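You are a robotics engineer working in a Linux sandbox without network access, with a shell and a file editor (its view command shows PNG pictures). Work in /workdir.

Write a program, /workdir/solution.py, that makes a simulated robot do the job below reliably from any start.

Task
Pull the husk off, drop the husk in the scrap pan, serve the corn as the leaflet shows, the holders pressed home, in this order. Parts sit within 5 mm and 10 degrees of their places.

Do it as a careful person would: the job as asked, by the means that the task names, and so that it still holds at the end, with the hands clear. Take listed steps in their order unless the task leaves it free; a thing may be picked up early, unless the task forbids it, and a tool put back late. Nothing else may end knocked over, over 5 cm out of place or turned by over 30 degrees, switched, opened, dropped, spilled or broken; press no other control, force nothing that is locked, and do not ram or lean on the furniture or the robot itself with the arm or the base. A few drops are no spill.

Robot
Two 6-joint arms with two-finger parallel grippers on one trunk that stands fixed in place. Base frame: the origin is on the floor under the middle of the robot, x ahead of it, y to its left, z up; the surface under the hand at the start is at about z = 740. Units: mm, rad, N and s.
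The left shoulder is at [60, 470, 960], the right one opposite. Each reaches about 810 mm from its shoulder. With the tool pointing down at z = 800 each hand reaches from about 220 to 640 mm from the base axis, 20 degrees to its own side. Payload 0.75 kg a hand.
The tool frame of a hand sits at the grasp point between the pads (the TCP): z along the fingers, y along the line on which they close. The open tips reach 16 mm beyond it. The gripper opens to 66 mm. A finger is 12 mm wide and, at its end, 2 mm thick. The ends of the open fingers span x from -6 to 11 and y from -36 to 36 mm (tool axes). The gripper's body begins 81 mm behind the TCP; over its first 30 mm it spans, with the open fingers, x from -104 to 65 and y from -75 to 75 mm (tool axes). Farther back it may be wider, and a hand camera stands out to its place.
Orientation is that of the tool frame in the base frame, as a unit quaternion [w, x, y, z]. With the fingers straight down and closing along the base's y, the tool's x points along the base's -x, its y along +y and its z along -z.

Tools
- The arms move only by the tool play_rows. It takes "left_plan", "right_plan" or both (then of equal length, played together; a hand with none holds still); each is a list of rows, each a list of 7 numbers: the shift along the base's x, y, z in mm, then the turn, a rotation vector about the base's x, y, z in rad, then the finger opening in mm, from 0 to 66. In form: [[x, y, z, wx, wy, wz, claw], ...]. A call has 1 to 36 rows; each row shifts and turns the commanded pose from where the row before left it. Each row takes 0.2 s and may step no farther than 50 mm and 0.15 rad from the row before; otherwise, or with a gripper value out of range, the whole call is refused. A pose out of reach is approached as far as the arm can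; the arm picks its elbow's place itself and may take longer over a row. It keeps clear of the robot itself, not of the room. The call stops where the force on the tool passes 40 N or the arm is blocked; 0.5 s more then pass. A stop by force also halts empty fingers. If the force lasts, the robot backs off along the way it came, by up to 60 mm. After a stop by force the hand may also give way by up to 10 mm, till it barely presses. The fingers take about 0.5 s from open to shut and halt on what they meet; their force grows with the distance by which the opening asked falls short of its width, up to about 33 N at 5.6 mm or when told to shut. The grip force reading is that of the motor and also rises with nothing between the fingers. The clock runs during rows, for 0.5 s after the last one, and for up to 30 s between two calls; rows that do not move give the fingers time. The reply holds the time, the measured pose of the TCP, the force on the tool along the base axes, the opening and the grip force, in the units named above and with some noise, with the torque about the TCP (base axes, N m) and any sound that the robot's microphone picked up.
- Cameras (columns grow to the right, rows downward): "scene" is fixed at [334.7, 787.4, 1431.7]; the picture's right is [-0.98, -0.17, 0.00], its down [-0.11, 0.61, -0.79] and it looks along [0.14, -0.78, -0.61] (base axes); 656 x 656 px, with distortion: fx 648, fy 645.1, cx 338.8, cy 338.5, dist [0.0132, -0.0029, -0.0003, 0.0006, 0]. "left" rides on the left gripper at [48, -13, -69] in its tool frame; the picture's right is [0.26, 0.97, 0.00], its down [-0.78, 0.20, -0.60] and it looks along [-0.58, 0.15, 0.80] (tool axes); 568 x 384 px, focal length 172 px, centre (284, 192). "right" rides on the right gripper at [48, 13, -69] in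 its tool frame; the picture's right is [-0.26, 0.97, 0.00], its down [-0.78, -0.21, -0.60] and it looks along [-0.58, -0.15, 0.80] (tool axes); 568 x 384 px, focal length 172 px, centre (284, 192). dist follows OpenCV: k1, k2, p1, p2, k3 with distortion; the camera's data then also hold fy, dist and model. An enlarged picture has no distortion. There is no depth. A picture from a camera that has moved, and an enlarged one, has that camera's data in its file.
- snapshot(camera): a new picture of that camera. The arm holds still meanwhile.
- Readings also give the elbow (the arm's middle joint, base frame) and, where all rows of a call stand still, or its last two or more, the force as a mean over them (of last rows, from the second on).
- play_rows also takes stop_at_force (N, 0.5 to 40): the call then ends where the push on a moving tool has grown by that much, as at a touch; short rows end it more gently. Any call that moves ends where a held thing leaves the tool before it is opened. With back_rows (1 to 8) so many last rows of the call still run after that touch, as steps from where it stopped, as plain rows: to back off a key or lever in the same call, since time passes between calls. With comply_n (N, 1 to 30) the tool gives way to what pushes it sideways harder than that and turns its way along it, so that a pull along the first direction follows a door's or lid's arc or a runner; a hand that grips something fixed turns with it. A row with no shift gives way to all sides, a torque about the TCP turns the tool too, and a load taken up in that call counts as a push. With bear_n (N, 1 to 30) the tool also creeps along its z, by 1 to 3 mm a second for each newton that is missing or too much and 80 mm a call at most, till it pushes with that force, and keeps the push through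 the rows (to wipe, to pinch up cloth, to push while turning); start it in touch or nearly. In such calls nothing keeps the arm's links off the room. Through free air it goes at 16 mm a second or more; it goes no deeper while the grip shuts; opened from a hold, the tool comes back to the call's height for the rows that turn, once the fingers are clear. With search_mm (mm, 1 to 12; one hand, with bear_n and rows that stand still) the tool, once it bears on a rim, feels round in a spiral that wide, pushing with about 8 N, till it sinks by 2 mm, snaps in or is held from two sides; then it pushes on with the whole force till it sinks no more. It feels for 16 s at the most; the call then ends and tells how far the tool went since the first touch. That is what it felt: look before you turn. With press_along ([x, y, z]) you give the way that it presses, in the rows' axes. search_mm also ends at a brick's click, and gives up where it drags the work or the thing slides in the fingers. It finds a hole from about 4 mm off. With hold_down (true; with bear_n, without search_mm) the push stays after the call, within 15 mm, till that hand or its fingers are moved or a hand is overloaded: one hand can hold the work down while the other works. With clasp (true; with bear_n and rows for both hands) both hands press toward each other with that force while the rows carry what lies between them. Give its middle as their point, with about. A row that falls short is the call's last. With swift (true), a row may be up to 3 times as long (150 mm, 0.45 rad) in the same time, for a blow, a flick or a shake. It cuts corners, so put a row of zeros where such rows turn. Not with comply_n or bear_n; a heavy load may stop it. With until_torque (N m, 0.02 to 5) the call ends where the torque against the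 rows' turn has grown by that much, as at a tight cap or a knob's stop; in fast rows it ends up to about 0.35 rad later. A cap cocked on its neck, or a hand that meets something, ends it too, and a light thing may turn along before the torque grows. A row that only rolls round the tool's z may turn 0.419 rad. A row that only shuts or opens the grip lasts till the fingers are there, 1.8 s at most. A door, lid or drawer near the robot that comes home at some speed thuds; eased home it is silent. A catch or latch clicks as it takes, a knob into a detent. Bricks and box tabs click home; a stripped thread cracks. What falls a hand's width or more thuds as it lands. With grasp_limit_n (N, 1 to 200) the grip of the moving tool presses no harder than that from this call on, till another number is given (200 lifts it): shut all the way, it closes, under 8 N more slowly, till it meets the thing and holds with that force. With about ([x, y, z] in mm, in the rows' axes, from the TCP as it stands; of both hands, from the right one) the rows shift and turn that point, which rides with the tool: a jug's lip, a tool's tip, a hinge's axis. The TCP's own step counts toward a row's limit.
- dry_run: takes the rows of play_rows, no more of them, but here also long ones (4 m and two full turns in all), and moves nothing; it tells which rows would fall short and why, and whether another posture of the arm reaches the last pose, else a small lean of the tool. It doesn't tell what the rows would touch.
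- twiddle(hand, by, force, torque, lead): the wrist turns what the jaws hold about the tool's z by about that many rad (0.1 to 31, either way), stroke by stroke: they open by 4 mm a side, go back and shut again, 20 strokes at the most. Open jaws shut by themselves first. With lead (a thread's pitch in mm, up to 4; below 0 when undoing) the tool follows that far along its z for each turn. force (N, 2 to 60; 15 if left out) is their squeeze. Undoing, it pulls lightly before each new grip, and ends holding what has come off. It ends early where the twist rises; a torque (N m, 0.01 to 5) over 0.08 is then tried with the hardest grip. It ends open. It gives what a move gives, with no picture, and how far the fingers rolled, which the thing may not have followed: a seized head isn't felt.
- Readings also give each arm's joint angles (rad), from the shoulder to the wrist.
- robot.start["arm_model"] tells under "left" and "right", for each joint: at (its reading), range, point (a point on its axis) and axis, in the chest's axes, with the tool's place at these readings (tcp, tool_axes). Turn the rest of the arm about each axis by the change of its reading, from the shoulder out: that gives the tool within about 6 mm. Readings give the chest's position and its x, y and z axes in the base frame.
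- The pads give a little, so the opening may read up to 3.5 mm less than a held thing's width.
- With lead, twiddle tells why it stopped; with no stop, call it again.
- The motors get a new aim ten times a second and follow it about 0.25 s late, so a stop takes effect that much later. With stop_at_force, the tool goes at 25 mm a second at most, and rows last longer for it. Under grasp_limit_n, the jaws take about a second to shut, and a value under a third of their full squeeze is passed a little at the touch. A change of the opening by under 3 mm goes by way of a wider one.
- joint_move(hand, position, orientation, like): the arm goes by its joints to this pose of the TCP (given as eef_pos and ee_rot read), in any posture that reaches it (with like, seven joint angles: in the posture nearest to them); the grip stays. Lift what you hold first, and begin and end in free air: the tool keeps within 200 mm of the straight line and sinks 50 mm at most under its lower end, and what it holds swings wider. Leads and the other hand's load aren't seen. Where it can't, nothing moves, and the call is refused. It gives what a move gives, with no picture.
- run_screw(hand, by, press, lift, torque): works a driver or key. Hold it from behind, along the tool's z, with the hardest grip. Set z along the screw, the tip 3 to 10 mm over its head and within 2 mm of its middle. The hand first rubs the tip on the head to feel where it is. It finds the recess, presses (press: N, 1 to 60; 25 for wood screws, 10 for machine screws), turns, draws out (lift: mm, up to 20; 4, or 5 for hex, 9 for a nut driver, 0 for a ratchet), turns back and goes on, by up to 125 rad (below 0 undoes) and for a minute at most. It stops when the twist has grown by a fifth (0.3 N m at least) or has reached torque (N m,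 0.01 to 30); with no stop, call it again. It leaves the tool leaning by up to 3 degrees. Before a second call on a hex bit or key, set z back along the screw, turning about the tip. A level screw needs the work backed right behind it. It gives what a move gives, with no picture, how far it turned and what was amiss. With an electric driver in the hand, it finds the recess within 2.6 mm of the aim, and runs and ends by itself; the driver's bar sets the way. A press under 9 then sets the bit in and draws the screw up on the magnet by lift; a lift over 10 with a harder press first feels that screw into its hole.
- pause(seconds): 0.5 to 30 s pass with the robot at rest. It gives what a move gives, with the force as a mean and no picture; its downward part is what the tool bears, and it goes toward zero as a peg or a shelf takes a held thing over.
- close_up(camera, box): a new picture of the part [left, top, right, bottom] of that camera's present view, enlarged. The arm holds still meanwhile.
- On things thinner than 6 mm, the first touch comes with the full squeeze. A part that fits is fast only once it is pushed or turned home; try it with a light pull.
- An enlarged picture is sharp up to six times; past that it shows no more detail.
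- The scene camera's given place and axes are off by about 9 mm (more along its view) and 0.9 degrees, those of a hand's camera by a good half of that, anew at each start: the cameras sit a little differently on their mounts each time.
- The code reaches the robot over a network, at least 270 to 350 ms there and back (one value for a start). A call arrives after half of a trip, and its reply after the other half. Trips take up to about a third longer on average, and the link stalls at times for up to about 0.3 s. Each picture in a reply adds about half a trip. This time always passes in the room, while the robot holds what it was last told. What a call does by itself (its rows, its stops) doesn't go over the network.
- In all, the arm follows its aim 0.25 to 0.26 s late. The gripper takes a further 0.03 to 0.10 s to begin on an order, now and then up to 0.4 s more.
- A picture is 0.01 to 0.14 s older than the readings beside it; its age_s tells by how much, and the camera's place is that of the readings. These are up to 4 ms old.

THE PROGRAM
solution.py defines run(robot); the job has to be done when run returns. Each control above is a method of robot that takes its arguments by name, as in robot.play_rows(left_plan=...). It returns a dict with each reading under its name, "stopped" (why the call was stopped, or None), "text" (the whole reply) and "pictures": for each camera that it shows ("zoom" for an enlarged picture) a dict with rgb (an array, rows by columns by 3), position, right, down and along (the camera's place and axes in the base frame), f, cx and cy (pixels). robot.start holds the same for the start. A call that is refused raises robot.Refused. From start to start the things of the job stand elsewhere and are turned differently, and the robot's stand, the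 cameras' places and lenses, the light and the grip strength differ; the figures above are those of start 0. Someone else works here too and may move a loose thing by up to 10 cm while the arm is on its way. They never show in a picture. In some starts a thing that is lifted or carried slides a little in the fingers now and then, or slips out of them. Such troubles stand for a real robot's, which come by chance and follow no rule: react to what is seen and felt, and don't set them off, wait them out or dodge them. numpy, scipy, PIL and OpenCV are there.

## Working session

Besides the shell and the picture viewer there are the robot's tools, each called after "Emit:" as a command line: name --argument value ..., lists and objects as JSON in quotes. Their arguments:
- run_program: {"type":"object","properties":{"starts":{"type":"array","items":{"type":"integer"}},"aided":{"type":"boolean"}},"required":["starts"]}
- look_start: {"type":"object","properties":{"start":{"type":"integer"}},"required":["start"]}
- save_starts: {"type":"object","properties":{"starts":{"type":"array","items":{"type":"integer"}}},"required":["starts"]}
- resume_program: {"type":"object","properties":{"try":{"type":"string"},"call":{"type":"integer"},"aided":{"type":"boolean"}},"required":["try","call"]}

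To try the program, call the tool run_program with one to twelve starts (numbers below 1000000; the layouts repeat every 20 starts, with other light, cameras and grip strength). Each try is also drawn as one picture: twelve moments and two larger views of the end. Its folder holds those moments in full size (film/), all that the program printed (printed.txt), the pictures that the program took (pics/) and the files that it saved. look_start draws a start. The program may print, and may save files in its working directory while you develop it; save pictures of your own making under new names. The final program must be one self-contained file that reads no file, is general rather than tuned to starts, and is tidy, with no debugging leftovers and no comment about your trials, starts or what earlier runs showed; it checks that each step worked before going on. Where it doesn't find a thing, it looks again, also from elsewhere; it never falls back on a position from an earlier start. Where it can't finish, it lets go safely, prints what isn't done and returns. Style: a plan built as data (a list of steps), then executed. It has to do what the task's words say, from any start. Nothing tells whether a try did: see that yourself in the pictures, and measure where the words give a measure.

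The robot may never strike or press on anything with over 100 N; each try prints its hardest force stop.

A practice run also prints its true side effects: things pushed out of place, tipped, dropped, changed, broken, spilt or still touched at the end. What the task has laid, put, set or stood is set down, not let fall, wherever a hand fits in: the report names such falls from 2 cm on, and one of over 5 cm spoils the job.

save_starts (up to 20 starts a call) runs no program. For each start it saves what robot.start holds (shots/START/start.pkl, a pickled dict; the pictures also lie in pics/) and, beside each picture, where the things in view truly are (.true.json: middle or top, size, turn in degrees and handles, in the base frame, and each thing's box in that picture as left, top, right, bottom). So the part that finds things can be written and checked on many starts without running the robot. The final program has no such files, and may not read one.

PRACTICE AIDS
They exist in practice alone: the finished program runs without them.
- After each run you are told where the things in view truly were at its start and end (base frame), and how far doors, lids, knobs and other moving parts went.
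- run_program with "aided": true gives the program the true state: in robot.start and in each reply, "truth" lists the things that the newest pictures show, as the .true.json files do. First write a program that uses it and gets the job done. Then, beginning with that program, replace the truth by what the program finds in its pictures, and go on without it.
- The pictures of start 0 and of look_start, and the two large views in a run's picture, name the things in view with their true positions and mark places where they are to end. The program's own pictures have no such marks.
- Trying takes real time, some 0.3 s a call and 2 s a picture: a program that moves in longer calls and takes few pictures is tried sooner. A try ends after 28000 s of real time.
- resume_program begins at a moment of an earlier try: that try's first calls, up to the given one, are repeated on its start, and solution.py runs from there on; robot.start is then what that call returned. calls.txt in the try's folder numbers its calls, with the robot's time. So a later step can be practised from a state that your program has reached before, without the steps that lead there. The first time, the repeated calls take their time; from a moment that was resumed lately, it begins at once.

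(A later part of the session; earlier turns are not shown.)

Emit:
run_program --starts '[150,151,152,153,154,155,156,157,158,159]'

```text
start 150: the program ran to its end; ended at 923 s after 479 calls; force stops 0; side effects: none; picture: runs/047_start150/film.png
truly, at the start (base frame, mm): husk middle [332.0, 329.0, 778.0], turned -94.0 degrees; scrap pan inside top [528.0, -266.0, 744.0], turned 96.0 degrees; corn server middle [439.0, 8.0, 749.0], turned -83.0 degrees; trimmed cob middle [329.0, 262.0, 778.0], turned 88.0 degrees; trimmed cob middle [406.0, 267.0, 774.0], turned -98.0 degrees; trimmed cob middle [483.0, 263.0, 774.0], turned -98.0 degrees; trimmed cob middle [560.0, 259.0, 774.0], turned -98.0 degrees; butter crock middle [358.0, -390.0, 770.0], turned -93.0 degrees; corn holder middle [345.0, -186.0, 786.0], turned -93.0 degrees; corn holder middle [343.0, -232.0, 786.0], turned -93.0 degrees; corn holder middle [340.0, -278.0, 786.0], turned -93.0 degrees; corn holder middle [338.0, -324.0, 786.0], turned -93.0 degrees; corn holder middle [393.0, -189.0, 786.0], turned -93.0 degrees; corn holder middle [391.0, -235.0, 786.0], turned -93.0 degrees; corn holder middle [388.0, -280.0, 786.0], turned -93.0 degrees; corn holder middle [386.0, -326.0, 786.0], turned -93.0 degrees
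truly, at the end (base frame, mm): husk middle [525.0, -251.0, 771.0], turned 96.0 degrees; scrap pan inside top [528.0, -266.0, 744.0], turned 96.0 degrees; corn server middle [435.0, 16.0, 749.0], turned -82.0 degrees; trimmed cob middle [312.0, -1.0, 770.0], turned -107.0 degrees; trimmed cob middle [374.0, 6.0, 770.0], turned 8.0 degrees; trimmed cob middle [437.0, 16.0, 770.0], turned 8.0 degrees; trimmed cob middle [503.0, 25.0, 770.0], turned 8.0 degrees; butter crock middle [566.0, 35.0, 766.0], turned 7.0 degrees; corn holder middle [324.0, -86.0, 770.0], turned -172.0 degrees; corn holder middle [386.0, -78.0, 770.0], turned -172.0 degrees; corn holder middle [449.0, -68.0, 770.0], turned -172.0 degrees; corn holder middle [514.0, -60.0, 770.0], turned -172.0 degrees; corn holder middle [301.0, 83.0, 770.0], turned -7.0 degrees; corn holder middle [361.0, 91.0, 770.0], turned 5.0 degrees; corn holder middle [425.0, 100.0, 770.0], turned -135.0 degrees; corn holder middle [492.0, 109.0, 770.0], turned -175.0 degrees
Done.

start 151: the program ran to its end; ended at 1026 s after 558 calls; force stops 0; side effects: none; picture: runs/047_start151/film.png
truly, at the start (base frame, mm): husk middle [340.0, 366.0, 778.0], turned -100.0 degrees; scrap pan inside top [530.0, -290.0, 744.0], turned 90.0 degrees; corn server middle [448.0, -32.0, 749.0], turned -88.0 degrees; trimmed cob middle [329.0, 300.0, 778.0], turned 82.0 degrees; trimmed cob middle [406.0, 297.0, 774.0], turned -105.0 degrees; trimmed cob middle [482.0, 284.0, 774.0], turned -105.0 degrees; trimmed cob middle [559.0, 272.0, 774.0], turned -105.0 degrees; butter crock middle [374.0, -389.0, 770.0], turned -87.0 degrees; corn holder middle [341.0, -187.0, 786.0], turned -87.0 degrees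; corn holder middle [343.0, -233.0, 786.0], turned -87.0 degrees; corn holder middle [345.0, -279.0, 786.0], turned -87.0 degrees; corn holder middle [347.0, -325.0, 786.0], turned -87.0 degrees; corn holder middle [389.0, -185.0, 786.0], turned -87.0 degrees; corn holder middle [391.0, -231.0, 786.0], turned -87.0 degrees; corn holder middle [393.0, -277.0, 786.0], turned -87.0 degrees; corn holder middle [395.0, -323.0, 786.0], turned -87.0 degrees
truly, at the end (base frame, mm): husk middle [524.0, -278.0, 771.0], turned 63.0 degrees; scrap pan inside top [530.0, -290.0, 744.0], turned 90.0 degrees; corn server middle [430.0, 2.0, 749.0], turned -90.0 degrees; trimmed cob middle [305.0, 1.0, 771.0], turned -1.0 degrees; trimmed cob middle [369.0, 2.0, 771.0], turned 180.0 degrees; trimmed cob middle [432.0, 2.0, 770.0], turned -1.0 degrees; trimmed cob middle [499.0, 1.0, 770.0], turned 0.0 degrees; butter crock middle [565.0, 2.0, 766.0], turned -30.0 degrees; corn holder middle [303.0, -85.0, 770.0], turned 179.0 degrees; corn holder middle [368.0, -84.0, 770.0], turned 179.0 degrees; corn holder middle [431.0, -83.0, 770.0], turned 179.0 degrees; corn holder middle [499.0, -84.0, 770.0], turned 180.0 degrees; corn holder middle [306.0, 86.0, 770.0], turned -174.0 degrees; corn holder middle [499.0, 86.0, 770.0], turned 178.0 degrees; holder board middle [370.0, -291.0, 758.0], turned -87.0 degrees; cob board middle [450.0, 328.0, 748.0], turned -99.0 degrees
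Trouble at 'set the butter crock in the ring': a move was cut short: stopped in row 11 (right hand): the held thing left the tool; the commanded pose is now the measured one
Trouble at 'set the butter crock in the ring': the crock lies on its side
Done.

start 152: the program ran to its end; ended at 947 s after 511 calls; force stops 0; side effects: none; picture: runs/047_start152/film.png
truly, at the start (base frame, mm): husk middle [330.0, 315.0, 778.0], turned -91.0 degrees; scrap pan inside top [529.0, -264.0, 744.0], turned 92.0 degrees; corn server middle [455.0, 15.0, 749.0], turned -86.0 degrees; trimmed cob middle [330.0, 248.0, 778.0], turned 91.0 degrees; trimmed cob middle [407.0, 257.0, 774.0], turned -95.0 degrees; trimmed cob middle [484.0, 257.0, 774.0], turned -95.0 degrees; trimmed cob middle [561.0, 257.0, 774.0], turned -96.0 degrees; butter crock middle [366.0, -378.0, 770.0], turned -95.0 degrees; corn holder middle [361.0, -174.0, 786.0], turned -95.0 degrees; corn holder middle [356.0, -219.0, 786.0], turned -95.0 degrees; corn holder middle [352.0, -265.0, 786.0], turned -95.0 degrees; corn holder middle [348.0, -311.0, 786.0], turned -95.0 degrees; corn holder middle [408.0, -178.0, 786.0], turned -95.0 degrees; corn holder middle [404.0, -224.0, 786.0], turned -95.0 degrees; corn holder middle [400.0, -270.0, 786.0], turned -95.0 degrees; corn holder middle [396.0, -315.0, 786.0], turned -95.0 degrees
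truly, at the end (base frame, mm): husk middle [529.0, -256.0, 771.0], turned -179.0 degrees; scrap pan inside top [529.0, -264.0, 744.0], turned 92.0 degrees; corn server middle [451.0, 24.0, 749.0], turned -86.0 degrees; trimmed cob middle [326.0, 13.0, 770.0], turned -110.0 degrees; trimmed cob middle [390.0, 18.0, 771.0], turned 5.0 degrees; trimmed cob middle [453.0, 24.0, 770.0], turned 5.0 degrees; trimmed cob middle [519.0, 28.0, 770.0], turned 4.0 degrees; butter crock middle [583.0, 36.0, 766.0], turned 11.0 degrees; corn holder middle [334.0, -72.0, 770.0], turned -175.0 degrees; corn holder middle [397.0, -67.0, 770.0], turned -175.0 degrees; corn holder middle [461.0, -61.0, 770.0], turned -175.0 degrees; corn holder middle [526.0, -57.0, 770.0], turned -176.0 degrees; corn holder middle [318.0, 98.0, 770.0], turned 3.0 degrees; corn holder middle [383.0, 103.0, 770.0], turned 1.0 degrees; corn holder middle [446.0, 108.0, 770.0], turned 5.0 degrees; corn holder middle [513.0, 113.0, 770.0], turned -176.0 degrees
Done.

start 153: the program ran to its end; ended at 939 s after 499 calls; force stops 0; side effects: none; picture: runs/047_start153/film.png
truly, at the start (base frame, mm): husk middle [330.0, 315.0, 778.0], turned -91.0 degrees; scrap pan inside top [504.0, -280.0, 744.0], turned 91.0 degrees; corn server middle [447.0, -18.0, 749.0], turned -92.0 degrees; trimmed cob middle [330.0, 248.0, 778.0], turned 91.0 degrees; trimmed cob middle [407.0, 257.0, 774.0], turned -95.0 degrees; trimmed cob middle [484.0, 257.0, 774.0], turned -95.0 degrees; trimmed cob middle [561.0, 257.0, 774.0], turned -96.0 degrees; butter crock middle [361.0, -374.0, 770.0], turned -90.0 degrees; corn holder middle [337.0, -171.0, 786.0], turned -90.0 degrees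; corn holder middle [337.0, -217.0, 786.0], turned -90.0 degrees; corn holder middle [337.0, -263.0, 786.0], turned -90.0 degrees; corn holder middle [337.0, -309.0, 786.0], turned -90.0 degrees; corn holder middle [385.0, -171.0, 786.0], turned -90.0 degrees; corn holder middle [385.0, -217.0, 786.0], turned -90.0 degrees; corn holder middle [385.0, -263.0, 786.0], turned -90.0 degrees; corn holder middle [385.0, -309.0, 786.0], turned -90.0 degrees
truly, at the end (base frame, mm): husk middle [503.0, -273.0, 771.0], turned 89.0 degrees; scrap pan inside top [504.0, -280.0, 744.0], turned 91.0 degrees; corn server middle [434.0, 15.0, 749.0], turned -93.0 degrees; trimmed cob middle [308.0, 23.0, 770.0], turned -3.0 degrees; trimmed cob middle [372.0, 18.0, 770.0], turned -4.0 degrees; trimmed cob middle [436.0, 13.0, 770.0], turned -3.0 degrees; trimmed cob middle [501.0, 11.0, 770.0], turned -114.0 degrees; butter crock middle [567.0, 9.0, 766.0], turned -75.0 degrees; corn holder middle [303.0, -62.0, 770.0], turned 176.0 degrees; corn holder middle [367.0, -67.0, 770.0], turned 176.0 degrees; corn holder middle [432.0, -72.0, 770.0], turned 177.0 degrees; corn holder middle [495.0, -74.0, 770.0], turned 175.0 degrees; corn holder middle [313.0, 108.0, 770.0], turned -7.0 degrees; corn holder middle [377.0, 103.0, 770.0], turned -5.0 degrees; corn holder middle [441.0, 98.0, 770.0], turned -6.0 degrees; corn holder middle [508.0, 96.0, 770.0], turned -4.0 degrees
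Done.

start 154: the program ran to its end; ended at 937 s after 521 calls; force stops 0; side effects: none; picture: runs/047_start154/film.png
truly, at the start (base frame, mm): husk middle [330.0, 315.0, 778.0], turned -91.0 degrees; scrap pan inside top [521.0, -287.0, 744.0], turned 93.0 degrees; corn server middle [448.0, -13.0, 749.0], turned -91.0 degrees; trimmed cob middle [330.0, 248.0, 778.0], turned 91.0 degrees; trimmed cob middle [407.0, 257.0, 774.0], turned -95.0 degrees; trimmed cob middle [484.0, 257.0, 774.0], turned -95.0 degrees; trimmed cob middle [561.0, 257.0, 774.0], turned -96.0 degrees; butter crock middle [358.0, -384.0, 770.0], turned -93.0 degrees; corn holder middle [346.0, -180.0, 786.0], turned -93.0 degrees; corn holder middle [343.0, -226.0, 786.0], turned -93.0 degrees; corn holder middle [341.0, -272.0, 786.0], turned -93.0 degrees; corn holder middle [338.0, -318.0, 786.0], turned -93.0 degrees; corn holder middle [394.0, -183.0, 786.0], turned -93.0 degrees; corn holder middle [391.0, -228.0, 786.0], turned -93.0 degrees; corn holder middle [388.0, -274.0, 786.0], turned -93.0 degrees; corn holder middle [386.0, -320.0, 786.0], turned -93.0 degrees
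truly, at the end (base frame, mm): husk middle [521.0, -282.0, 771.0], turned 3.0 degrees; scrap pan inside top [521.0, -287.0, 744.0], turned 93.0 degrees; corn server middle [435.0, 6.0, 749.0], turned -90.0 degrees; trimmed cob middle [309.0, 4.0, 770.0], turned -1.0 degrees; trimmed cob middle [373.0, 7.0, 770.0], turned -117.0 degrees; trimmed cob middle [437.0, 5.0, 770.0], turned 0.0 degrees; trimmed cob middle [501.0, 6.0, 770.0], turned -1.0 degrees; butter crock middle [569.0, 4.0, 766.0], turned -107.0 degrees; corn holder middle [309.0, -81.0, 770.0], turned 180.0 degrees; corn holder middle [373.0, -78.0, 770.0], turned 180.0 degrees; corn holder middle [436.0, -80.0, 770.0], turned 180.0 degrees; corn holder middle [500.0, -79.0, 770.0], turned 179.0 degrees; corn holder middle [309.0, 89.0, 770.0], turned -1.0 degrees; corn holder middle [373.0, 92.0, 770.0], turned -1.0 degrees; corn holder middle [437.0, 90.0, 770.0], turned -175.0 degrees; corn holder middle [503.0, 91.0, 770.0], turned 165.0 degrees
Done.

start 155: the program ran to its end; ended at 1004 s after 564 calls; force stops 0; side effects: none; picture: runs/047_start155/film.png
truly, at the start (base frame, mm): husk middle [330.0, 315.0, 778.0], turned -91.0 degrees; scrap pan inside top [530.0, -290.0, 744.0], turned 90.0 degrees; corn server middle [462.0, -30.0, 749.0], turned -94.0 degrees; trimmed cob middle [330.0, 248.0, 778.0], turned 91.0 degrees; trimmed cob middle [407.0, 257.0, 774.0], turned -95.0 degrees; trimmed cob middle [484.0, 257.0, 774.0], turned -95.0 degrees; trimmed cob middle [561.0, 257.0, 774.0], turned -96.0 degrees; butter crock middle [365.0, -388.0, 770.0], turned -90.0 degrees; corn holder middle [341.0, -185.0, 786.0], turned -90.0 degrees; corn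 holder middle [341.0, -231.0, 786.0], turned -90.0 degrees; corn holder middle [341.0, -277.0, 786.0], turned -90.0 degrees; corn holder middle [341.0, -323.0, 786.0], turned -90.0 degrees; corn holder middle [389.0, -185.0, 786.0], turned -90.0 degrees; corn holder middle [389.0, -231.0, 786.0], turned -90.0 degrees; corn holder middle [389.0, -277.0, 786.0], turned -90.0 degrees; corn holder middle [389.0, -323.0, 786.0], turned -90.0 degrees
truly, at the end (base frame, mm): husk middle [527.0, -288.0, 771.0], turned 78.0 degrees; scrap pan inside top [530.0, -290.0, 744.0], turned 90.0 degrees; corn server middle [440.0, 4.0, 749.0], turned -94.0 degrees; trimmed cob middle [315.0, 11.0, 770.0], turned -120.0 degrees; trimmed cob middle [378.0, 7.0, 771.0], turned -4.0 degrees; trimmed cob middle [442.0, 5.0, 770.0], turned -4.0 degrees; trimmed cob middle [506.0, -2.0, 771.0], turned -4.0 degrees; butter crock middle [574.0, -3.0, 766.0], turned -74.0 degrees; corn holder middle [311.0, -74.0, 770.0], turned 177.0 degrees; corn holder middle [372.0, -78.0, 770.0], turned 176.0 degrees; corn holder middle [437.0, -80.0, 770.0], turned 176.0 degrees; corn holder middle [501.0, -87.0, 771.0], turned 176.0 degrees; corn holder middle [319.0, 96.0, 770.0], turned -3.0 degrees; corn holder middle [384.0, 92.0, 770.0], turned 178.0 degrees; corn holder middle [447.0, 90.0, 770.0], turned -5.0 degrees; corn holder middle [512.0, 83.0, 771.0], turned 176.0 degrees
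Done.

start 156: the program ran to its end; ended at 908 s after 483 calls; force stops 0; side effects: none; picture: runs/047_start156/film.png
truly, at the start (base frame, mm): husk middle [327.0, 322.0, 778.0], turned -89.0 degrees; scrap pan inside top [532.0, -289.0, 744.0], turned 86.0 degrees; corn server middle [445.0, 13.0, 749.0], turned -91.0 degrees; trimmed cob middle [329.0, 255.0, 778.0], turned 92.0 degrees; trimmed cob middle [405.0, 266.0, 774.0], turned -94.0 degrees; trimmed cob middle [482.0, 269.0, 774.0], turned -94.0 degrees; trimmed cob middle [559.0, 271.0, 774.0], turned -94.0 degrees; butter crock middle [372.0, -386.0, 770.0], turned -88.0 degrees; corn holder middle [342.0, -184.0, 786.0], turned -88.0 degrees; corn holder middle [343.0, -230.0, 786.0], turned -88.0 degrees; corn holder middle [345.0, -276.0, 786.0], turned -88.0 degrees; corn holder middle [346.0, -322.0, 786.0], turned -88.0 degrees; corn holder middle [390.0, -183.0, 786.0], turned -88.0 degrees; corn holder middle [391.0, -229.0, 786.0], turned -88.0 degrees; corn holder middle [393.0, -275.0, 786.0], turned -88.0 degrees; corn holder middle [394.0, -321.0, 786.0], turned -88.0 degrees
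truly, at the end (base frame, mm): husk middle [531.0, -283.0, 771.0], turned 1.0 degrees; scrap pan inside top [532.0, -289.0, 744.0], turned 86.0 degrees; corn server middle [445.0, 13.0, 749.0], turned -91.0 degrees; trimmed cob middle [319.0, 16.0, 770.0], turned -118.0 degrees; trimmed cob middle [383.0, 15.0, 771.0], turned -1.0 degrees; trimmed cob middle [447.0, 12.0, 771.0], turned 0.0 degrees; trimmed cob middle [510.0, 11.0, 770.0], turned -1.0 degrees; butter crock middle [580.0, 11.0, 766.0], turned 9.0 degrees; corn holder middle [318.0, -69.0, 770.0], turned 179.0 degrees; corn holder middle [382.0, -70.0, 770.0], turned 179.0 degrees; corn holder middle [446.0, -73.0, 771.0], turned 180.0 degrees; corn holder middle [509.0, -74.0, 770.0], turned 180.0 degrees; corn holder middle [320.0, 101.0, 770.0], turned -2.0 degrees; corn holder middle [384.0, 100.0, 770.0], turned 180.0 degrees; corn holder middle [447.0, 97.0, 771.0], turned -1.0 degrees; corn holder middle [512.0, 97.0, 770.0], turned 7.0 degrees
Done.

start 157: the program ran to its end; ended at 926 s after 498 calls; force stops 0; side effects: none; picture: runs/047_start157/film.png
truly, at the start (base frame, mm): husk middle [330.0, 315.0, 778.0], turned -91.0 degrees; scrap pan inside top [535.0, -284.0, 744.0], turned 88.0 degrees; corn server middle [449.0, -27.0, 749.0], turned -87.0 degrees; trimmed cob middle [330.0, 248.0, 778.0], turned 91.0 degrees; trimmed cob middle [407.0, 257.0, 774.0], turned -95.0 degrees; trimmed cob middle [484.0, 257.0, 774.0], turned -95.0 degrees; trimmed cob middle [561.0, 257.0, 774.0], turned -96.0 degrees; butter crock middle [365.0, -388.0, 770.0], turned -90.0 degrees; corn holder middle [341.0, -185.0, 786.0], turned -90.0 degrees; corn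 holder middle [341.0, -231.0, 786.0], turned -90.0 degrees; corn holder middle [341.0, -277.0, 786.0], turned -90.0 degrees; corn holder middle [341.0, -323.0, 786.0], turned -90.0 degrees; corn holder middle [389.0, -185.0, 786.0], turned -90.0 degrees; corn holder middle [389.0, -231.0, 786.0], turned -90.0 degrees; corn holder middle [389.0, -277.0, 786.0], turned -90.0 degrees; corn holder middle [389.0, -323.0, 786.0], turned -90.0 degrees
truly, at the end (base frame, mm): husk middle [536.0, -282.0, 770.0], turned 89.0 degrees; scrap pan inside top [535.0, -284.0, 744.0], turned 88.0 degrees; corn server middle [443.0, 7.0, 749.0], turned -88.0 degrees; trimmed cob middle [317.0, 3.0, 770.0], turned 2.0 degrees; trimmed cob middle [381.0, 5.0, 771.0], turned -178.0 degrees; trimmed cob middle [445.0, 6.0, 770.0], turned 2.0 degrees; trimmed cob middle [510.0, 8.0, 771.0], turned 2.0 degrees; butter crock middle [575.0, 10.0, 766.0], turned -62.0 degrees; corn holder middle [319.0, -82.0, 770.0], turned -178.0 degrees; corn holder middle [384.0, -80.0, 770.0], turned -178.0 degrees; corn holder middle [448.0, -79.0, 770.0], turned -178.0 degrees; corn holder middle [513.0, -77.0, 771.0], turned -178.0 degrees; corn holder middle [315.0, 88.0, 770.0], turned 0.0 degrees; corn holder middle [379.0, 90.0, 770.0], turned -1.0 degrees; corn holder middle [442.0, 92.0, 770.0], turned -1.0 degrees; corn holder middle [507.0, 93.0, 771.0], turned -150.0 degrees
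Done.

start 158: the program ran to its end; ended at 1113 s after 610 calls; force stops 0; side effects: none; picture: runs/047_start158/film.png
truly, at the start (base frame, mm): husk middle [330.0, 315.0, 778.0], turned -91.0 degrees; scrap pan inside top [515.0, -273.0, 744.0], turned 91.0 degrees; corn server middle [454.0, -13.0, 749.0], turned -93.0 degrees; trimmed cob middle [330.0, 248.0, 778.0], turned 91.0 degrees; trimmed cob middle [407.0, 257.0, 774.0], turned -95.0 degrees; trimmed cob middle [484.0, 257.0, 774.0], turned -95.0 degrees; trimmed cob middle [561.0, 257.0, 774.0], turned -96.0 degrees; butter crock middle [360.0, -371.0, 770.0], turned -91.0 degrees; corn holder middle [340.0, -167.0, 786.0], turned -91.0 degrees; corn holder middle [339.0, -213.0, 786.0], turned -91.0 degrees; corn holder middle [338.0, -259.0, 786.0], turned -91.0 degrees; corn holder middle [337.0, -305.0, 786.0], turned -91.0 degrees; corn holder middle [388.0, -168.0, 786.0], turned -91.0 degrees; corn holder middle [387.0, -214.0, 786.0], turned -91.0 degrees; corn holder middle [386.0, -260.0, 786.0], turned -91.0 degrees; corn holder middle [385.0, -306.0, 786.0], turned -91.0 degrees
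truly, at the end (base frame, mm): husk middle [510.0, -266.0, 771.0], turned 62.0 degrees; scrap pan inside top [515.0, -273.0, 744.0], turned 91.0 degrees; corn server middle [453.0, 28.0, 749.0], turned -95.0 degrees; trimmed cob middle [328.0, 39.0, 770.0], turned -6.0 degrees; trimmed cob middle [391.0, 33.0, 770.0], turned -5.0 degrees; trimmed cob middle [455.0, 25.0, 771.0], turned -151.0 degrees; trimmed cob middle [520.0, 29.0, 771.0], turned -4.0 degrees; butter crock middle [360.0, -371.0, 770.0], turned -91.0 degrees; corn holder middle [449.0, -59.0, 770.0], turned 176.0 degrees; corn holder middle [513.0, -71.0, 768.0], turned 171.0 degrees; corn holder middle [336.0, 124.0, 770.0], turned -6.0 degrees; corn holder middle [397.0, 118.0, 770.0], turned -5.0 degrees; corn holder middle [461.0, 110.0, 771.0], turned -5.0 degrees; corn holder middle [328.0, 179.0, 762.0], turned -6.0 degrees; holder board middle [362.0, -273.0, 758.0], turned -91.0 degrees; cob board middle [445.0, 295.0, 748.0], turned -90.0 degrees
Trouble at 'press the holders of cob 4 home': the left hand does not see the hole in the cob
Trouble at 'press the holders of cob 4 home': a holder had to be laid within reach of the right hand
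Trouble at 'press the holders of cob 4 home': a holder had to be laid within reach of the right hand
Trouble at 'press the holders of cob 4 home': a holder had to be laid within reach of the right hand
Trouble at 'press the holders of cob 4 home': a holder had to be laid within reach of the right hand
Trouble at 'press the holders of cob 4 home': a holder had to be laid within reach of the right hand
Trouble at 'press the holders of cob 4 home': a holder had to be laid within reach of the right hand
Trouble at 'press the holders of cob 4 home': a holder had to be laid within reach of the right hand
Not done: press the holders of cob 4 home; find the butter crock standing; set the butter crock in the ring; look cob 1 over; look cob 2 over; look cob 3 over; look cob 4 over

start 159: the program ran to its end; ended at 841 s after 447 calls; force stops 0; side effects: none; picture: runs/047_start159/film.png
truly, at the start (base frame, mm): husk middle [329.0, 320.0, 778.0], turned -90.0 degrees; scrap pan inside top [530.0, -290.0, 744.0], turned 90.0 degrees; corn server middle [442.0, -17.0, 749.0], turned -96.0 degrees; trimmed cob middle [331.0, 253.0, 778.0], turned 92.0 degrees; trimmed cob middle [408.0, 263.0, 774.0], turned -94.0 degrees; trimmed cob middle [485.0, 265.0, 774.0], turned -94.0 degrees; trimmed cob middle [562.0, 267.0, 774.0], turned -94.0 degrees; butter crock middle [365.0, -388.0, 770.0], turned -91.0 degrees; corn holder middle [346.0, -185.0, 786.0], turned -91.0 degrees; corn holder middle [345.0, -231.0, 786.0], turned -91.0 degrees; corn holder middle [344.0, -277.0, 786.0], turned -91.0 degrees; corn holder middle [343.0, -322.0, 786.0], turned -91.0 degrees; corn holder middle [394.0, -186.0, 786.0], turned -91.0 degrees; corn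 holder middle [393.0, -232.0, 786.0], turned -91.0 degrees; corn holder middle [392.0, -278.0, 786.0], turned -91.0 degrees; corn holder middle [391.0, -324.0, 786.0], turned -91.0 degrees
truly, at the end (base frame, mm): husk middle [529.0, -284.0, 771.0], turned 5.0 degrees; scrap pan inside top [530.0, -290.0, 744.0], turned 90.0 degrees; corn server middle [427.0, 11.0, 749.0], turned -97.0 degrees; trimmed cob middle [302.0, 26.0, 770.0], turned -122.0 degrees; trimmed cob middle [365.0, 18.0, 771.0], turned -6.0 degrees; trimmed cob middle [429.0, 11.0, 771.0], turned -7.0 degrees; trimmed cob middle [494.0, 2.0, 771.0], turned -7.0 degrees; butter crock middle [559.0, -5.0, 766.0], turned -84.0 degrees; corn holder middle [292.0, -58.0, 770.0], turned 173.0 degrees; corn holder middle [356.0, -67.0, 770.0], turned 174.0 degrees; corn holder middle [419.0, -73.0, 771.0], turned 173.0 degrees; corn holder middle [483.0, -83.0, 770.0], turned 173.0 degrees; corn holder middle [312.0, 110.0, 770.0], turned -8.0 degrees; corn holder middle [374.0, 103.0, 770.0], turned -8.0 degrees; corn holder middle [439.0, 96.0, 771.0], turned -7.0 degrees; corn holder middle [504.0, 86.0, 770.0], turned -8.0 degrees
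Done.
```

```bash
cd /workdir && ls runs/047_start158 runs/047_start158/film && ls runs/047_start158/pics | wc -l && tail -5 runs/047_start158/calls.txt | cut -c1-200
```

```text
runs/047_start158:
calls.txt
film
film.png
pics
printed.txt
solution.py

runs/047_start158/film:
00_0s.png
01_44s.png
02_87s.png
03_131s.png
04_192s.png
05_270s.png
06_382s.png
07_527s.png
08_728s.png
09_857s.png
10_1002s.png
11_1113s.png
234
606 1106.0 s play_rows
607 1107.8 s play_rows
608 1109.2 s pause
609 1111.0 s play_rows
610 1113.0 s play_rows
```

View /workdir/runs/047_start158/film.png

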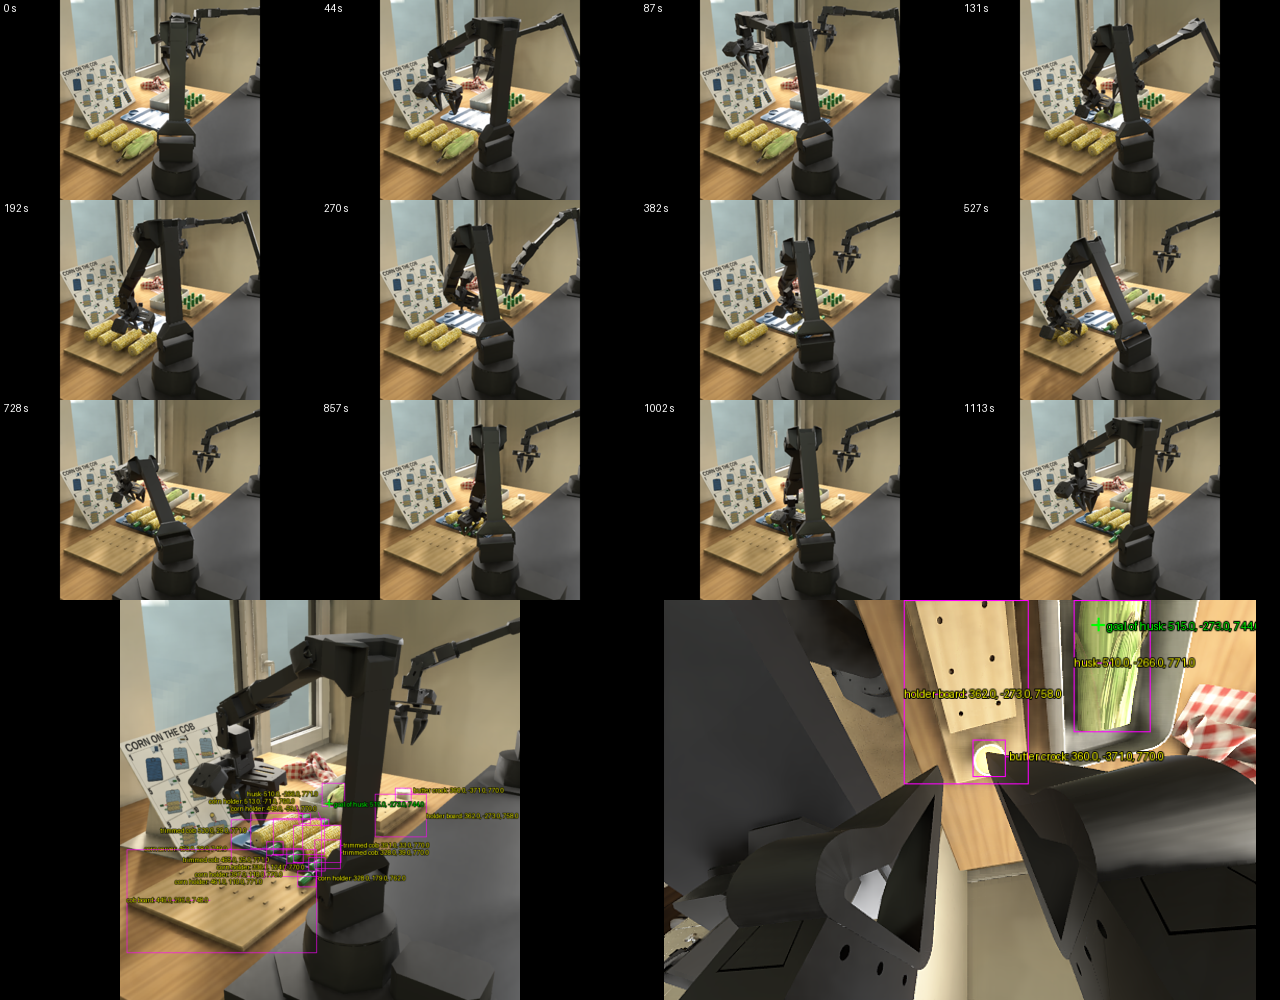

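```bash
cd /workdir && cat src/r_holders.py
```

```text
# ---------------------------------------------------------------- the holders

GIVE = vec(10, 4.8, 4.3, 20, 10.5, 25) / 1000      # rad by which the joints yield to 1 N m
RISES = (0, 1.5, -1.5, 0, 3, -3, 0.8, -0.8, 4.5)   # heights at which a spike is tried, from the likeliest one
TEST_DEPTH = 5.0                                   # how far a spike is sent to find out whether it goes in


def top_grips(scene):
    return lambda place: standing_grips(in_hand(-37, 37, 10.5), heading_of(scene.block.R[:, 1]), 20, 0, 35)


def side_grips(place):
    return [grip for angle in (68, 65) for grip in standing_grips(in_hand(angle, 21, 7), -35 * DEG, 30, 10, 30, 5)]


def floor_grips(place):
    return lying_grips(place, (70, 62, 78), 17, depth=9.5, up=45)


def overhand_grips(place):
    return lying_grips(place, (90, -90, 70, -70, 110, -110), 20, depth=9.5, up=45)


def lay_for(rig, scene, hand, taker):
    """A hand lays its holder down where the taker can get it crosswise. The step then starts anew."""
    put_aside(rig, scene, hand, vec(320, -130 * INWARD[taker.side], 0),
              lambda place: 300 * (choose_grip(scene, taker, hand.thing, floor_grips, place) is None))
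    raise Trouble(f"a holder had to be laid within reach of the {taker.side} hand")


def lay_handy(rig, scene, arm, holders):
    """Lays one of these fallen holders where this hand can take it, if either hand can get at one."""
    for holder, hand in itertools.product(holders, (arm, rig.other(arm))):
        if choose_grip(scene, hand, holder, overhand_grips):
            empty_hand(rig, scene, hand)
            take(rig, scene, hand, holder, overhand_grips)
            lay_for(rig, scene, hand, arm)


def draw_holder(rig, scene, grips, far):
    """The right hand draws a holder out of the block: from the leftmost row, the far or the near one."""
    def turn_of(holder):
        x, y, _ = scene.block.inner(holder.pose.p)
        return -y - (0.2 if far else -0.2) * x

    holders = sorted((holder for holder in scene.loose(HOLDER) if holder.upright), key=turn_of)
    take(rig, scene, *first_in_reach(scene, [rig.right], holders, grips), grips, top_grips(scene))
    rig.move(rig.right, rig.right.pose.shifted(35 * UP), speed=50, free=False)
    check_hold(rig.right)


def fetch_holder(rig, scene, arm):
    """Gets a holder into a hand, crosswise. The left one is passed those from the block by the right one."""
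    left, right = rig.arms
    if not (right.thing and stands_in_hand(right)):
        holders = find(rig, scene, HOLDER)
        standing, fallen = ([holder for holder in holders if holder.upright == way] for way in (True, False))
        own = [holder for holder in fallen
               if not (standing and choose_grip(scene, rig.other(arm), holder, floor_grips))]
        for holder in own if arm is left else fallen:
            if choose_grip(scene, arm, holder, floor_grips):
                return take(rig, scene, arm, holder, floor_grips)
        lay_handy(rig, scene, arm, own)
        if arm is right:
            if any(choose_grip(scene, right, holder, side_grips) for holder in standing):
                return draw_holder(rig, scene, side_grips, far=False)
            if not left.thing:
                fetch_holder(rig, scene, left)
            lay_for(rig, scene, left, right)
        empty_hand(rig, scene, right)
        draw_holder(rig, scene, top_grips(scene), far=True)
    hand_over(rig, scene, right, along(vec(370, 120, 860), vec(0, -np.sin(16 * DEG), np.cos(16 * DEG))), vec(0, -1, 0),
              lambda place: [Grip(in_hand(70, 14, 10.5), unit(np.cross(place.R[:, 2], [1, 0, 0])), back=35)])


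class End:
    """One end of a cob, and the hand that presses a holder into it.

    Gaps are those between the collar and the end face as it was first seen."""

    def __init__(self, arm, cob):
        self.arm, self.cob = arm, cob
        self.out = -INWARD[arm.side] * np.sign(cob.axis[1]) * unit(cob.axis * [1, 1, 0])
        self.hole = vec(*cob.pose.p[:2], TABLE + COB_AXIS_Z) + COB_END * self.out
        self.wrist, self.lift = UP, np.zeros(3)      # the side on which the wrist is; how far over the hole it aims
        self.moved = None                            # how far the face has gone outward since it was first seen
        self.picture = self.pictured = None          # the end before the spike touched it, and how far it had moved
        self.force = 0.0

    def pose(self, gap, shift=0):
        return aim(self.arm.held, along(self.hole + gap * self.out + shift, self.out), self.wrist)

    @property
    def gap(self):
        return ((self.arm.pose * self.arm.held).p - self.hole) @ self.out

    @property
    def aside(self):
        """How far the collar is off the hole's axis."""
        return (self.arm.pose * self.arm.held).p - self.hole - self.gap * self.out

    @property
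    def entered(self):
        return self.arm.side in self.cob.holders

    def choose_wrist(self, rig, scene):
        """Leans the hand so that it has room. A holder that sits too badly for that is laid down to be taken anew."""
        def squeeze(wrist):
            self.wrist = wrist
            return scene.squeeze(self.arm, [self.pose(LINE_UP), self.pose(4)], self.arm.width, scene.served)

        self.wrist = roomiest(banked(along(self.hole, self.out), (0, 6, -6, 12, -12, 18, -18)), squeeze)
        if self.wrist is None:
            empty_hand(rig, scene, self.arm)
            raise Trouble(f"the {self.arm.side} hand has no room beside the cob")

    def come_near(self, rig, scene):
        arm = self.arm
        self.choose_wrist(rig, scene)
        rig.go(arm, self.pose(LINE_UP + 3, 32 * UP), alone=False)
        check_hold(arm)
        see_held(rig, arm)
        self.choose_wrist(rig, scene)
        log("wrist", self.wrist * 57, arm.held.p)
        rig.move(arm, self.pose(LINE_UP + 4, 32 * UP), self.pose(LINE_UP + 2), speed=50)
        check_hold(arm)

    def take_hold(self, rig, scene):
        """Grips the holder that already sticks in this end."""
        take(rig, scene, self.arm, self.cob.holders[self.arm.side],
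             lambda place: [Grip(PRESS_GRIP, wrist, up=50) for wrist in banked(place, (0, 6, -6, 12, -12))])
        self.arm.bound, self.moved, self.wrist = True, 0.0, -self.arm.pose.R[:, 2]
        self.hole = (self.arm.pose * self.arm.held).p - self.gap * self.out

    def see_hole(self, rig):
        """Looks at the holder and the hole in one picture, from farther back if the hole does not show."""
        arm, guess = self.arm, self.hole + (self.moved or 0) * self.out
        face = along(guess, self.out).outer(turned_part((0, 24)))
        for _ in range(3):
            arm.thing.pose = arm.pose * arm.held
            view = rig.look_closely(arm, np.vstack([arm.thing.surroundings(), face]))
            see_held(rig, arm, view)
            ray = find_hole(view, guess, self.out, 11 if self.moved is None else 4.5)
            if ray is not None:
                hole = view.pose.p + ray * (guess[2] - view.pose.p[2]) / ray[2]
                log("hole", arm.side, view.name[:4], hole - guess)
                self.moved = 0.0 if self.moved is None else (hole - self.hole) @ self.out
                self.hole = hole - self.moved * self.out
                return
            rig.move(arm, arm.pose.shifted(3 * self.out + 4 * UP), speed=25)
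        raise Trouble(f"the {arm.side} hand does not see the hole in the cob")

    def push(self, gap, force):
        """The command that takes the collar to this gap along the hole's axis, against a force if that isn't None."""
        arm = self.arm
        command = arm.steer(self.pose(gap, self.lift), self.out * (force is not None))
        harder, self.force = (force or 0) - self.force, force or 0
        return command + GIVE * joint_torques(arm.side, arm.aim, -harder * self.out, self.hole)

    def depth(self, rig):
        """How deep the spike is seen to be in the cob."""
        shift = cob_shift(self.picture, rig.look(self.arm), self.hole + self.pictured * self.out, self.out)
        self.moved = self.gap - SPIKE if shift is None else self.pictured + shift
        return SPIKE - self.gap + self.moved

    def note_entry(self):
        """From now on the hand keeps to where the spike has gone in, and bears the cob rather than leans on it."""
        self.cob.holders[self.arm.side] = self.arm.thing
        self.arm.thing.placed = self.arm.bound = True
        self.arm.rise += 0.6 * (self.lift[2] - self.arm.rise)
        self.lift = (self.lift + self.aside) / 2 + 0.7 * UP


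def push(rig, gaps, force=None):
    rig.ease({end.arm: end.push(gap, force) for end, gap in gaps.items()})
    log("push", force and round(force), *[f"{g:.1f}:{e.gap:.1f}{e.aside[[0, 2]].round(1)}F{e.arm.force[1]}" for e, g in gaps.items()])
    check_hold(*rig.arms)


def line_up(rig, ends, rise):
    """Glides the spikes to just before their holes, and this much above them."""
    for end in ends:
        end.see_hole(rig)
        end.lift, end.force = (end.arm.rise + rise) * UP, 0.0
    for ahead in (5.2, 3.7, 2.6, 1.8):
        push(rig, {end: end.moved + SPIKE + ahead for end in ends})
    for _ in range(3):
        astray = [end for end in ends if np.linalg.norm(np.cross(end.arm.error, end.out)) > 0.7]
        if astray:
            push(rig, {end: end.moved + SPIKE + 1.5 for end in astray})
    for end in ends:
        end.picture, end.pictured = rig.look(end.arm), end.moved


def try_spikes(rig, ends):
    """Sends spikes that are lined up against their holes, and a little farther if it isn't clear that they go in."""
    for depth, force in ((0, 0), (2, 1), (TEST_DEPTH, 2)):
        push(rig, {end: end.moved + SPIKE - depth for end in ends}, force)
    depths = {end: end.depth(rig) for end in ends}
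    log("depth", [(end.arm.side, round(d, 1)) for end, d in depths.items()])
    unsure = [end for end in ends if 1.2 < depths[end] < 3.3]
    if unsure:
        push(rig, {end: end.pictured + SPIKE - TEST_DEPTH - 2.5 * (end in unsure) for end in ends}, 3)
        depths = {end: end.depth(rig) for end in ends}
        log("depth", [(end.arm.side, round(d, 1)) for end, d in depths.items()])
    for end in ends:
        if depths[end] >= 3.3:
            end.note_entry()


def enter(rig, ends):
    """Gets both spikes into their holes; a spike that misses is tried at another height."""
    for rise in RISES:
        outside = [end for end in ends if not end.entered]
        if not outside:
            return
        line_up(rig, outside, rise)
        try_spikes(rig, outside)
        missed = [end for end in ends if not end.entered]
        if len(missed) == 1 and len(outside) == 2:
            # The spike that is in goes deeper and backs the cob; the other one stops the cob where it lay.
            for shift, force in ((3, 4), (TEST_DEPTH, 4), (TEST_DEPTH, 0)):
                push(rig, {end: SPIKE - TEST_DEPTH + (-shift if end.entered else shift) for end in ends}, force)
        for end in missed:
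            end.moved = end.gap - SPIKE + (TEST_DEPTH / 2 if len(outside) == 1 else 0)
        if missed:
            rig.follow({end.arm: end.arm.line(end.pose(end.moved + LINE_UP + 2)) for end in missed}, 25, free=False)
    if not all(end.entered for end in ends):
        raise Trouble("a spike does not go into its hole")


def press_home(rig, ends, centring):
    """Presses both holders in against each other, and brings the cob to the middle of its groove meanwhile."""
    left, right = ends
    firsts = np.maximum([end.gap - end.moved for end in ends], 0)
    snaps, force, lead = rig.snaps + max(1, np.sum(firsts > 1.5)), 2.0, (left.moved - right.moved) / 2

    def press(gap):
        nonlocal lead
        gaps = np.minimum(gap, firsts)
        push(rig, {left: gaps[0] + lead, right: gaps[1] - lead}, force)
        lead = np.clip(lead + 0.5 * (centring - (left.gap - gaps[0] - right.gap + gaps[1]) / 2), -9, 9)
        return (left.gap + right.gap - gaps.sum()) / 2

    for gap in (11, 8, 5, 2, *[0] * 10):
        behind = press(gap)
        if force >= 30 or rig.snaps >= snaps:
            break
        force = min(force + np.clip(1.2 * behind, 3 * (gap == 0), 5), 30)
    left.cob.presses += 1 + (rig.snaps >= snaps)
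    for force in (0.5 * force, 0, 0):
        press(0)


def see_stuck(rig, end):
    """The holder in a cob's end as the left hand sees it, or else the hand on that side from nearer by; or None."""
    holder = Thing(HOLDER, along(end.hole, end.out))
    for arm, again in ((rig.left, False), (end.arm, True)):
        if again:
            rig.go(arm, viewpoint(arm, end.hole + HANDLE / 2 * end.out, 70, 25, 0, 190))
        view = rig.look_closely(arm, holder.surroundings())
        fit = fit_stuck(view, holder.pose)
        log("collar", view.name[:4], round(fit.quality, 2), end.cob.pose.inner(fit.pose.p))
        if fit.quality > (0.35 if abs(holder.pose.inner(fit.pose.p)[0]) < 3 else 0.62):
            holder.pose, holder.placed = fit.pose, True
            return holder
    return None


def holders_home(rig, scene, number):
    """Looks from above how a cob and its holders lie. Returns whether all three are where they belong."""
    arm, cob = rig.left, scene.served[number]
    rig.go(arm, viewpoint(arm, cob.pose.p - 15 * scene.server.R[:, 1], 90, 20, 0, 225))
    stuck, cob.holders, cob.doubted = list(cob.holders.values()), {}, False
    mislay(scene, *stuck)
    laid = check_laid(rig, scene, arm, cob, number, 9 if stuck else 5.5)
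    for hand in rig.arms if cob in scene.things else ():
        missing = [thing for thing in scene.lost if thing.kind is HOLDER]
        holder = missing and see_stuck(rig, End(hand, cob))
        if holder:
            scene.lost.remove(missing[-1])
            cob.holders[hand.side] = holder
            scene.things += [holder] * bool(laid)
    if not laid:
        scene.served.pop()
        cob.doubted = bool(cob.holders)
        raise Setback("the cob has left its place")
    collars = [scene.groove(number).inner(holder.pose.p)[2] for holder in cob.holders.values()]
    log("collars", np.round(collars, 1))
    play = min(2.5 * cob.presses, 5)
    return len(collars) == 2 and np.ptp(collars) < 2 * COB_END + play and abs(np.mean(collars)) < 3.8


def fit_holders(rig, scene, number):
    cob = scene.served[number]
    if cob.doubted and holders_home(rig, scene, number):
        return
    ends = [End(arm, cob) for arm in rig.arms]
    for end in ends:
        if end.entered:
            empty_hand(rig, scene, end.arm)
    for end in ends:
        if not end.entered and not end.arm.thing:
            fetch_holder(rig, scene, end.arm)
    cob.doubted = True
    for end in sorted(ends, key=lambda end: end.entered):
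        (end.take_hold if end.entered else end.come_near)(rig, scene)
    enter(rig, ends)
    press_home(rig, ends, -scene.server.inner(cob.pose.p)[1])
    for end in ends:
        let_go(rig, scene, end.arm, up=55)
    cob.pose = scene.groove(number)
    if not holders_home(rig, scene, number):
        raise Trouble("the holders are not home, or the cob is not in the middle")


def look_over(rig, scene, number):
    """Looks at a served cob once more. If it has been pushed along its groove, a hand moves it back by a holder."""
    cob = scene.served[number]
    for _ in range(3):
        rig.go(rig.left, viewpoint(rig.left, cob.pose.p - 15 * scene.server.R[:, 1], 90, 20, 0, 225))
        fit = fit_round(check_server(rig, scene, rig.left), COB, cob.pose, LYING)
        off = scene.server.inner(fit.pose.p)[1]
        log("over", number, round(fit.quality, 2), round(off, 1))
        if fit.quality < 0.6 or abs(off) < 4.8:
            return
        cob.pose = scene.groove(number).shifted(off * scene.server.R[:, 1])
        end = End(rig.left if off > 0 else rig.right, cob)
        cob.holders[end.arm.side].pose = along(end.hole, end.out)
        end.take_hold(rig, scene)
        for part in (0.3, 0.6, 0.9, 1):
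            push(rig, {end: -part * abs(off)})
        let_go(rig, scene, end.arm, up=55)
        cob.pose = scene.groove(number)
    raise Trouble("a cob does not lie in the middle of its groove")
```

```bash
cd /workdir && cat runs/047_start158/printed.txt | head -3; awk '$1>=395 && $1<=520' runs/047_start158/calls.txt | awk '{printf "%s:%s:%s ", $1,$2,$4}'; echo; ls runs/047_start158/pics | tail -120 | tr '\n' ' '
```

```text
Trouble at 'press the holders of cob 4 home': the left hand does not see the hole in the cob
Trouble at 'press the holders of cob 4 home': a holder had to be laid within reach of the right hand
Trouble at 'press the holders of cob 4 home': a holder had to be laid within reach of the right hand
395:744.8:play_rows 396:751.9:play_rows 397:752.2:snapshot 398:754.5:play_rows 399:756.0:play_rows 400:757.5:play_rows 401:758.9:play_rows 402:760.1:play_rows 403:762.0:play_rows 404:765.4:play_rows 405:765.9:snapshot 406:772.0:play_rows 407:774.1:play_rows 408:775.6:play_rows 409:776.8:play_rows 410:778.9:play_rows 411:786.2:play_rows 412:786.5:close_up 413:788.9:play_rows 414:794.0:play_rows 415:794.4:close_up 416:797.0:play_rows 417:797.4:close_up 418:798.1:close_up 419:800.0:play_rows 420:801.4:play_rows 421:802.9:play_rows 422:804.3:play_rows 423:804.8:snapshot 424:805.4:snapshot 425:807.1:play_rows 426:808.6:play_rows 427:810.1:play_rows 428:810.6:snapshot 429:811.4:snapshot 430:813.4:play_rows 431:814.9:play_rows 432:816.3:play_rows 433:818.0:play_rows 434:818.4:close_up 435:820.1:play_rows 436:820.5:close_up 437:822.3:play_rows 438:822.7:close_up 439:824.5:play_rows 440:825.8:pause 441:827.9:play_rows 442:829.2:play_rows 443:831.2:play_rows 444:832.9:play_rows 445:836.0:play_rows 446:838.1:play_rows 447:838.5:snapshot 448:839.4:snapshot 449:840.6:close_up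 450:843.3:play_rows 451:843.7:close_up 452:852.4:play_rows 453:855.9:play_rows 454:857.3:play_rows 455:858.8:play_rows 456:860.3:play_rows 457:861.8:play_rows 458:863.4:play_rows 459:864.8:play_rows 460:866.4:play_rows 461:867.8:play_rows 462:869.4:play_rows 463:870.9:play_rows 464:872.3:play_rows 465:873.9:play_rows 466:875.8:play_rows 467:878.2:play_rows 468:878.7:snapshot 469:881.2:play_rows 470:882.6:play_rows 471:883.9:play_rows 472:893.4:play_rows 473:896.4:play_rows 474:897.9:play_rows 475:899.6:play_rows 476:901.0:play_rows 477:902.5:play_rows 478:904.0:play_rows 479:905.5:play_rows 480:907.1:play_rows 481:908.6:play_rows 482:910.0:play_rows 483:911.5:play_rows 484:912.8:play_rows 485:914.7:play_rows 486:916.1:pause 487:918.0:play_rows 488:919.9:play_rows 489:920.3:snapshot 490:922.5:play_rows 491:924.0:play_rows 492:925.6:play_rows 493:927.1:play_rows 494:928.6:play_rows 495:930.0:play_rows 496:931.5:play_rows 497:934.5:play_rows 498:936.0:play_rows 499:937.4:play_rows 500:938.9:play_rows 501:940.5:play_rows 502:941.9:play_rows 503:943.4:play_rows 504:944.9:play_rows 505:946.4:play_rows 506:947.9:play_rows 507:949.4:play_rows 508:950.9:play_rows 509:952.2:play_rows 510:954.1:play_rows 511:955.4:pause 512:957.1:play_rows 513:959.0:play_rows 514:959.3:snapshot 515:961.8:play_rows 516:963.1:play_rows 517:966.0:play_rows 518:967.5:play_rows 519:969.0:play_rows 520:970.5:play_rows 
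273_zoom.json 273_zoom.png 274_zoom.json 274_zoom.png 280_left.json 280_left.png 281_right.json 281_right.png 285_left.json 285_left.png 286_right.json 286_right.png 303_left.json 303_left.png 304_left.json 304_left.png 305_zoom.json 305_zoom.png 306_zoom.json 306_zoom.png 308_left.json 308_left.png 319_left.json 319_left.png 335_left.json 335_left.png 336_left.json 336_left.png 338_right.json 338_right.png 353_left.json 353_left.png 359_right.json 359_right.png 365_zoom.json 365_zoom.png 369_zoom.json 369_zoom.png 371_zoom.json 371_zoom.png 372_zoom.json 372_zoom.png 380_left.json 380_left.png 381_right.json 381_right.png 385_left.json 385_left.png 386_right.json 386_right.png 388_left.json 388_left.png 389_right.json 389_right.png 406_left.json 406_left.png 407_left.json 407_left.png 408_zoom.json 408_zoom.png 409_zoom.json 409_zoom.png 411_left.json 411_left.png 420_left.json 420_left.png 433_left.json 433_left.png 434_left.json 434_left.png 437_right.json 437_right.png 445_left.json 445_left.png 453_right.json 453_right.png 461_zoom.json 461_zoom.png 464_zoom.json 464_zoom.png 466_zoom.json 466_zoom.png 467_zoom.json 467_zoom.png 472_left.json 472_left.png 473_right.json 473_right.png 477_left.json 477_left.png 478_right.json 478_right.png 484_zoom.json 484_zoom.png 486_zoom.json 486_zoom.png 488_zoom.json 488_zoom.png 497_left.json 497_left.png 498_left.json 498_left.png 499_zoom.json 499_zoom.png 501_zoom.json 501_zoom.png 519_left.json 519_left.png 541_left.json 541_left.png 567_left.json 567_left.png 586_left.json 586_left.png 606_left.json 606_left.png 625_left.json 625_left.png 645_left.json 645_left.png 
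```

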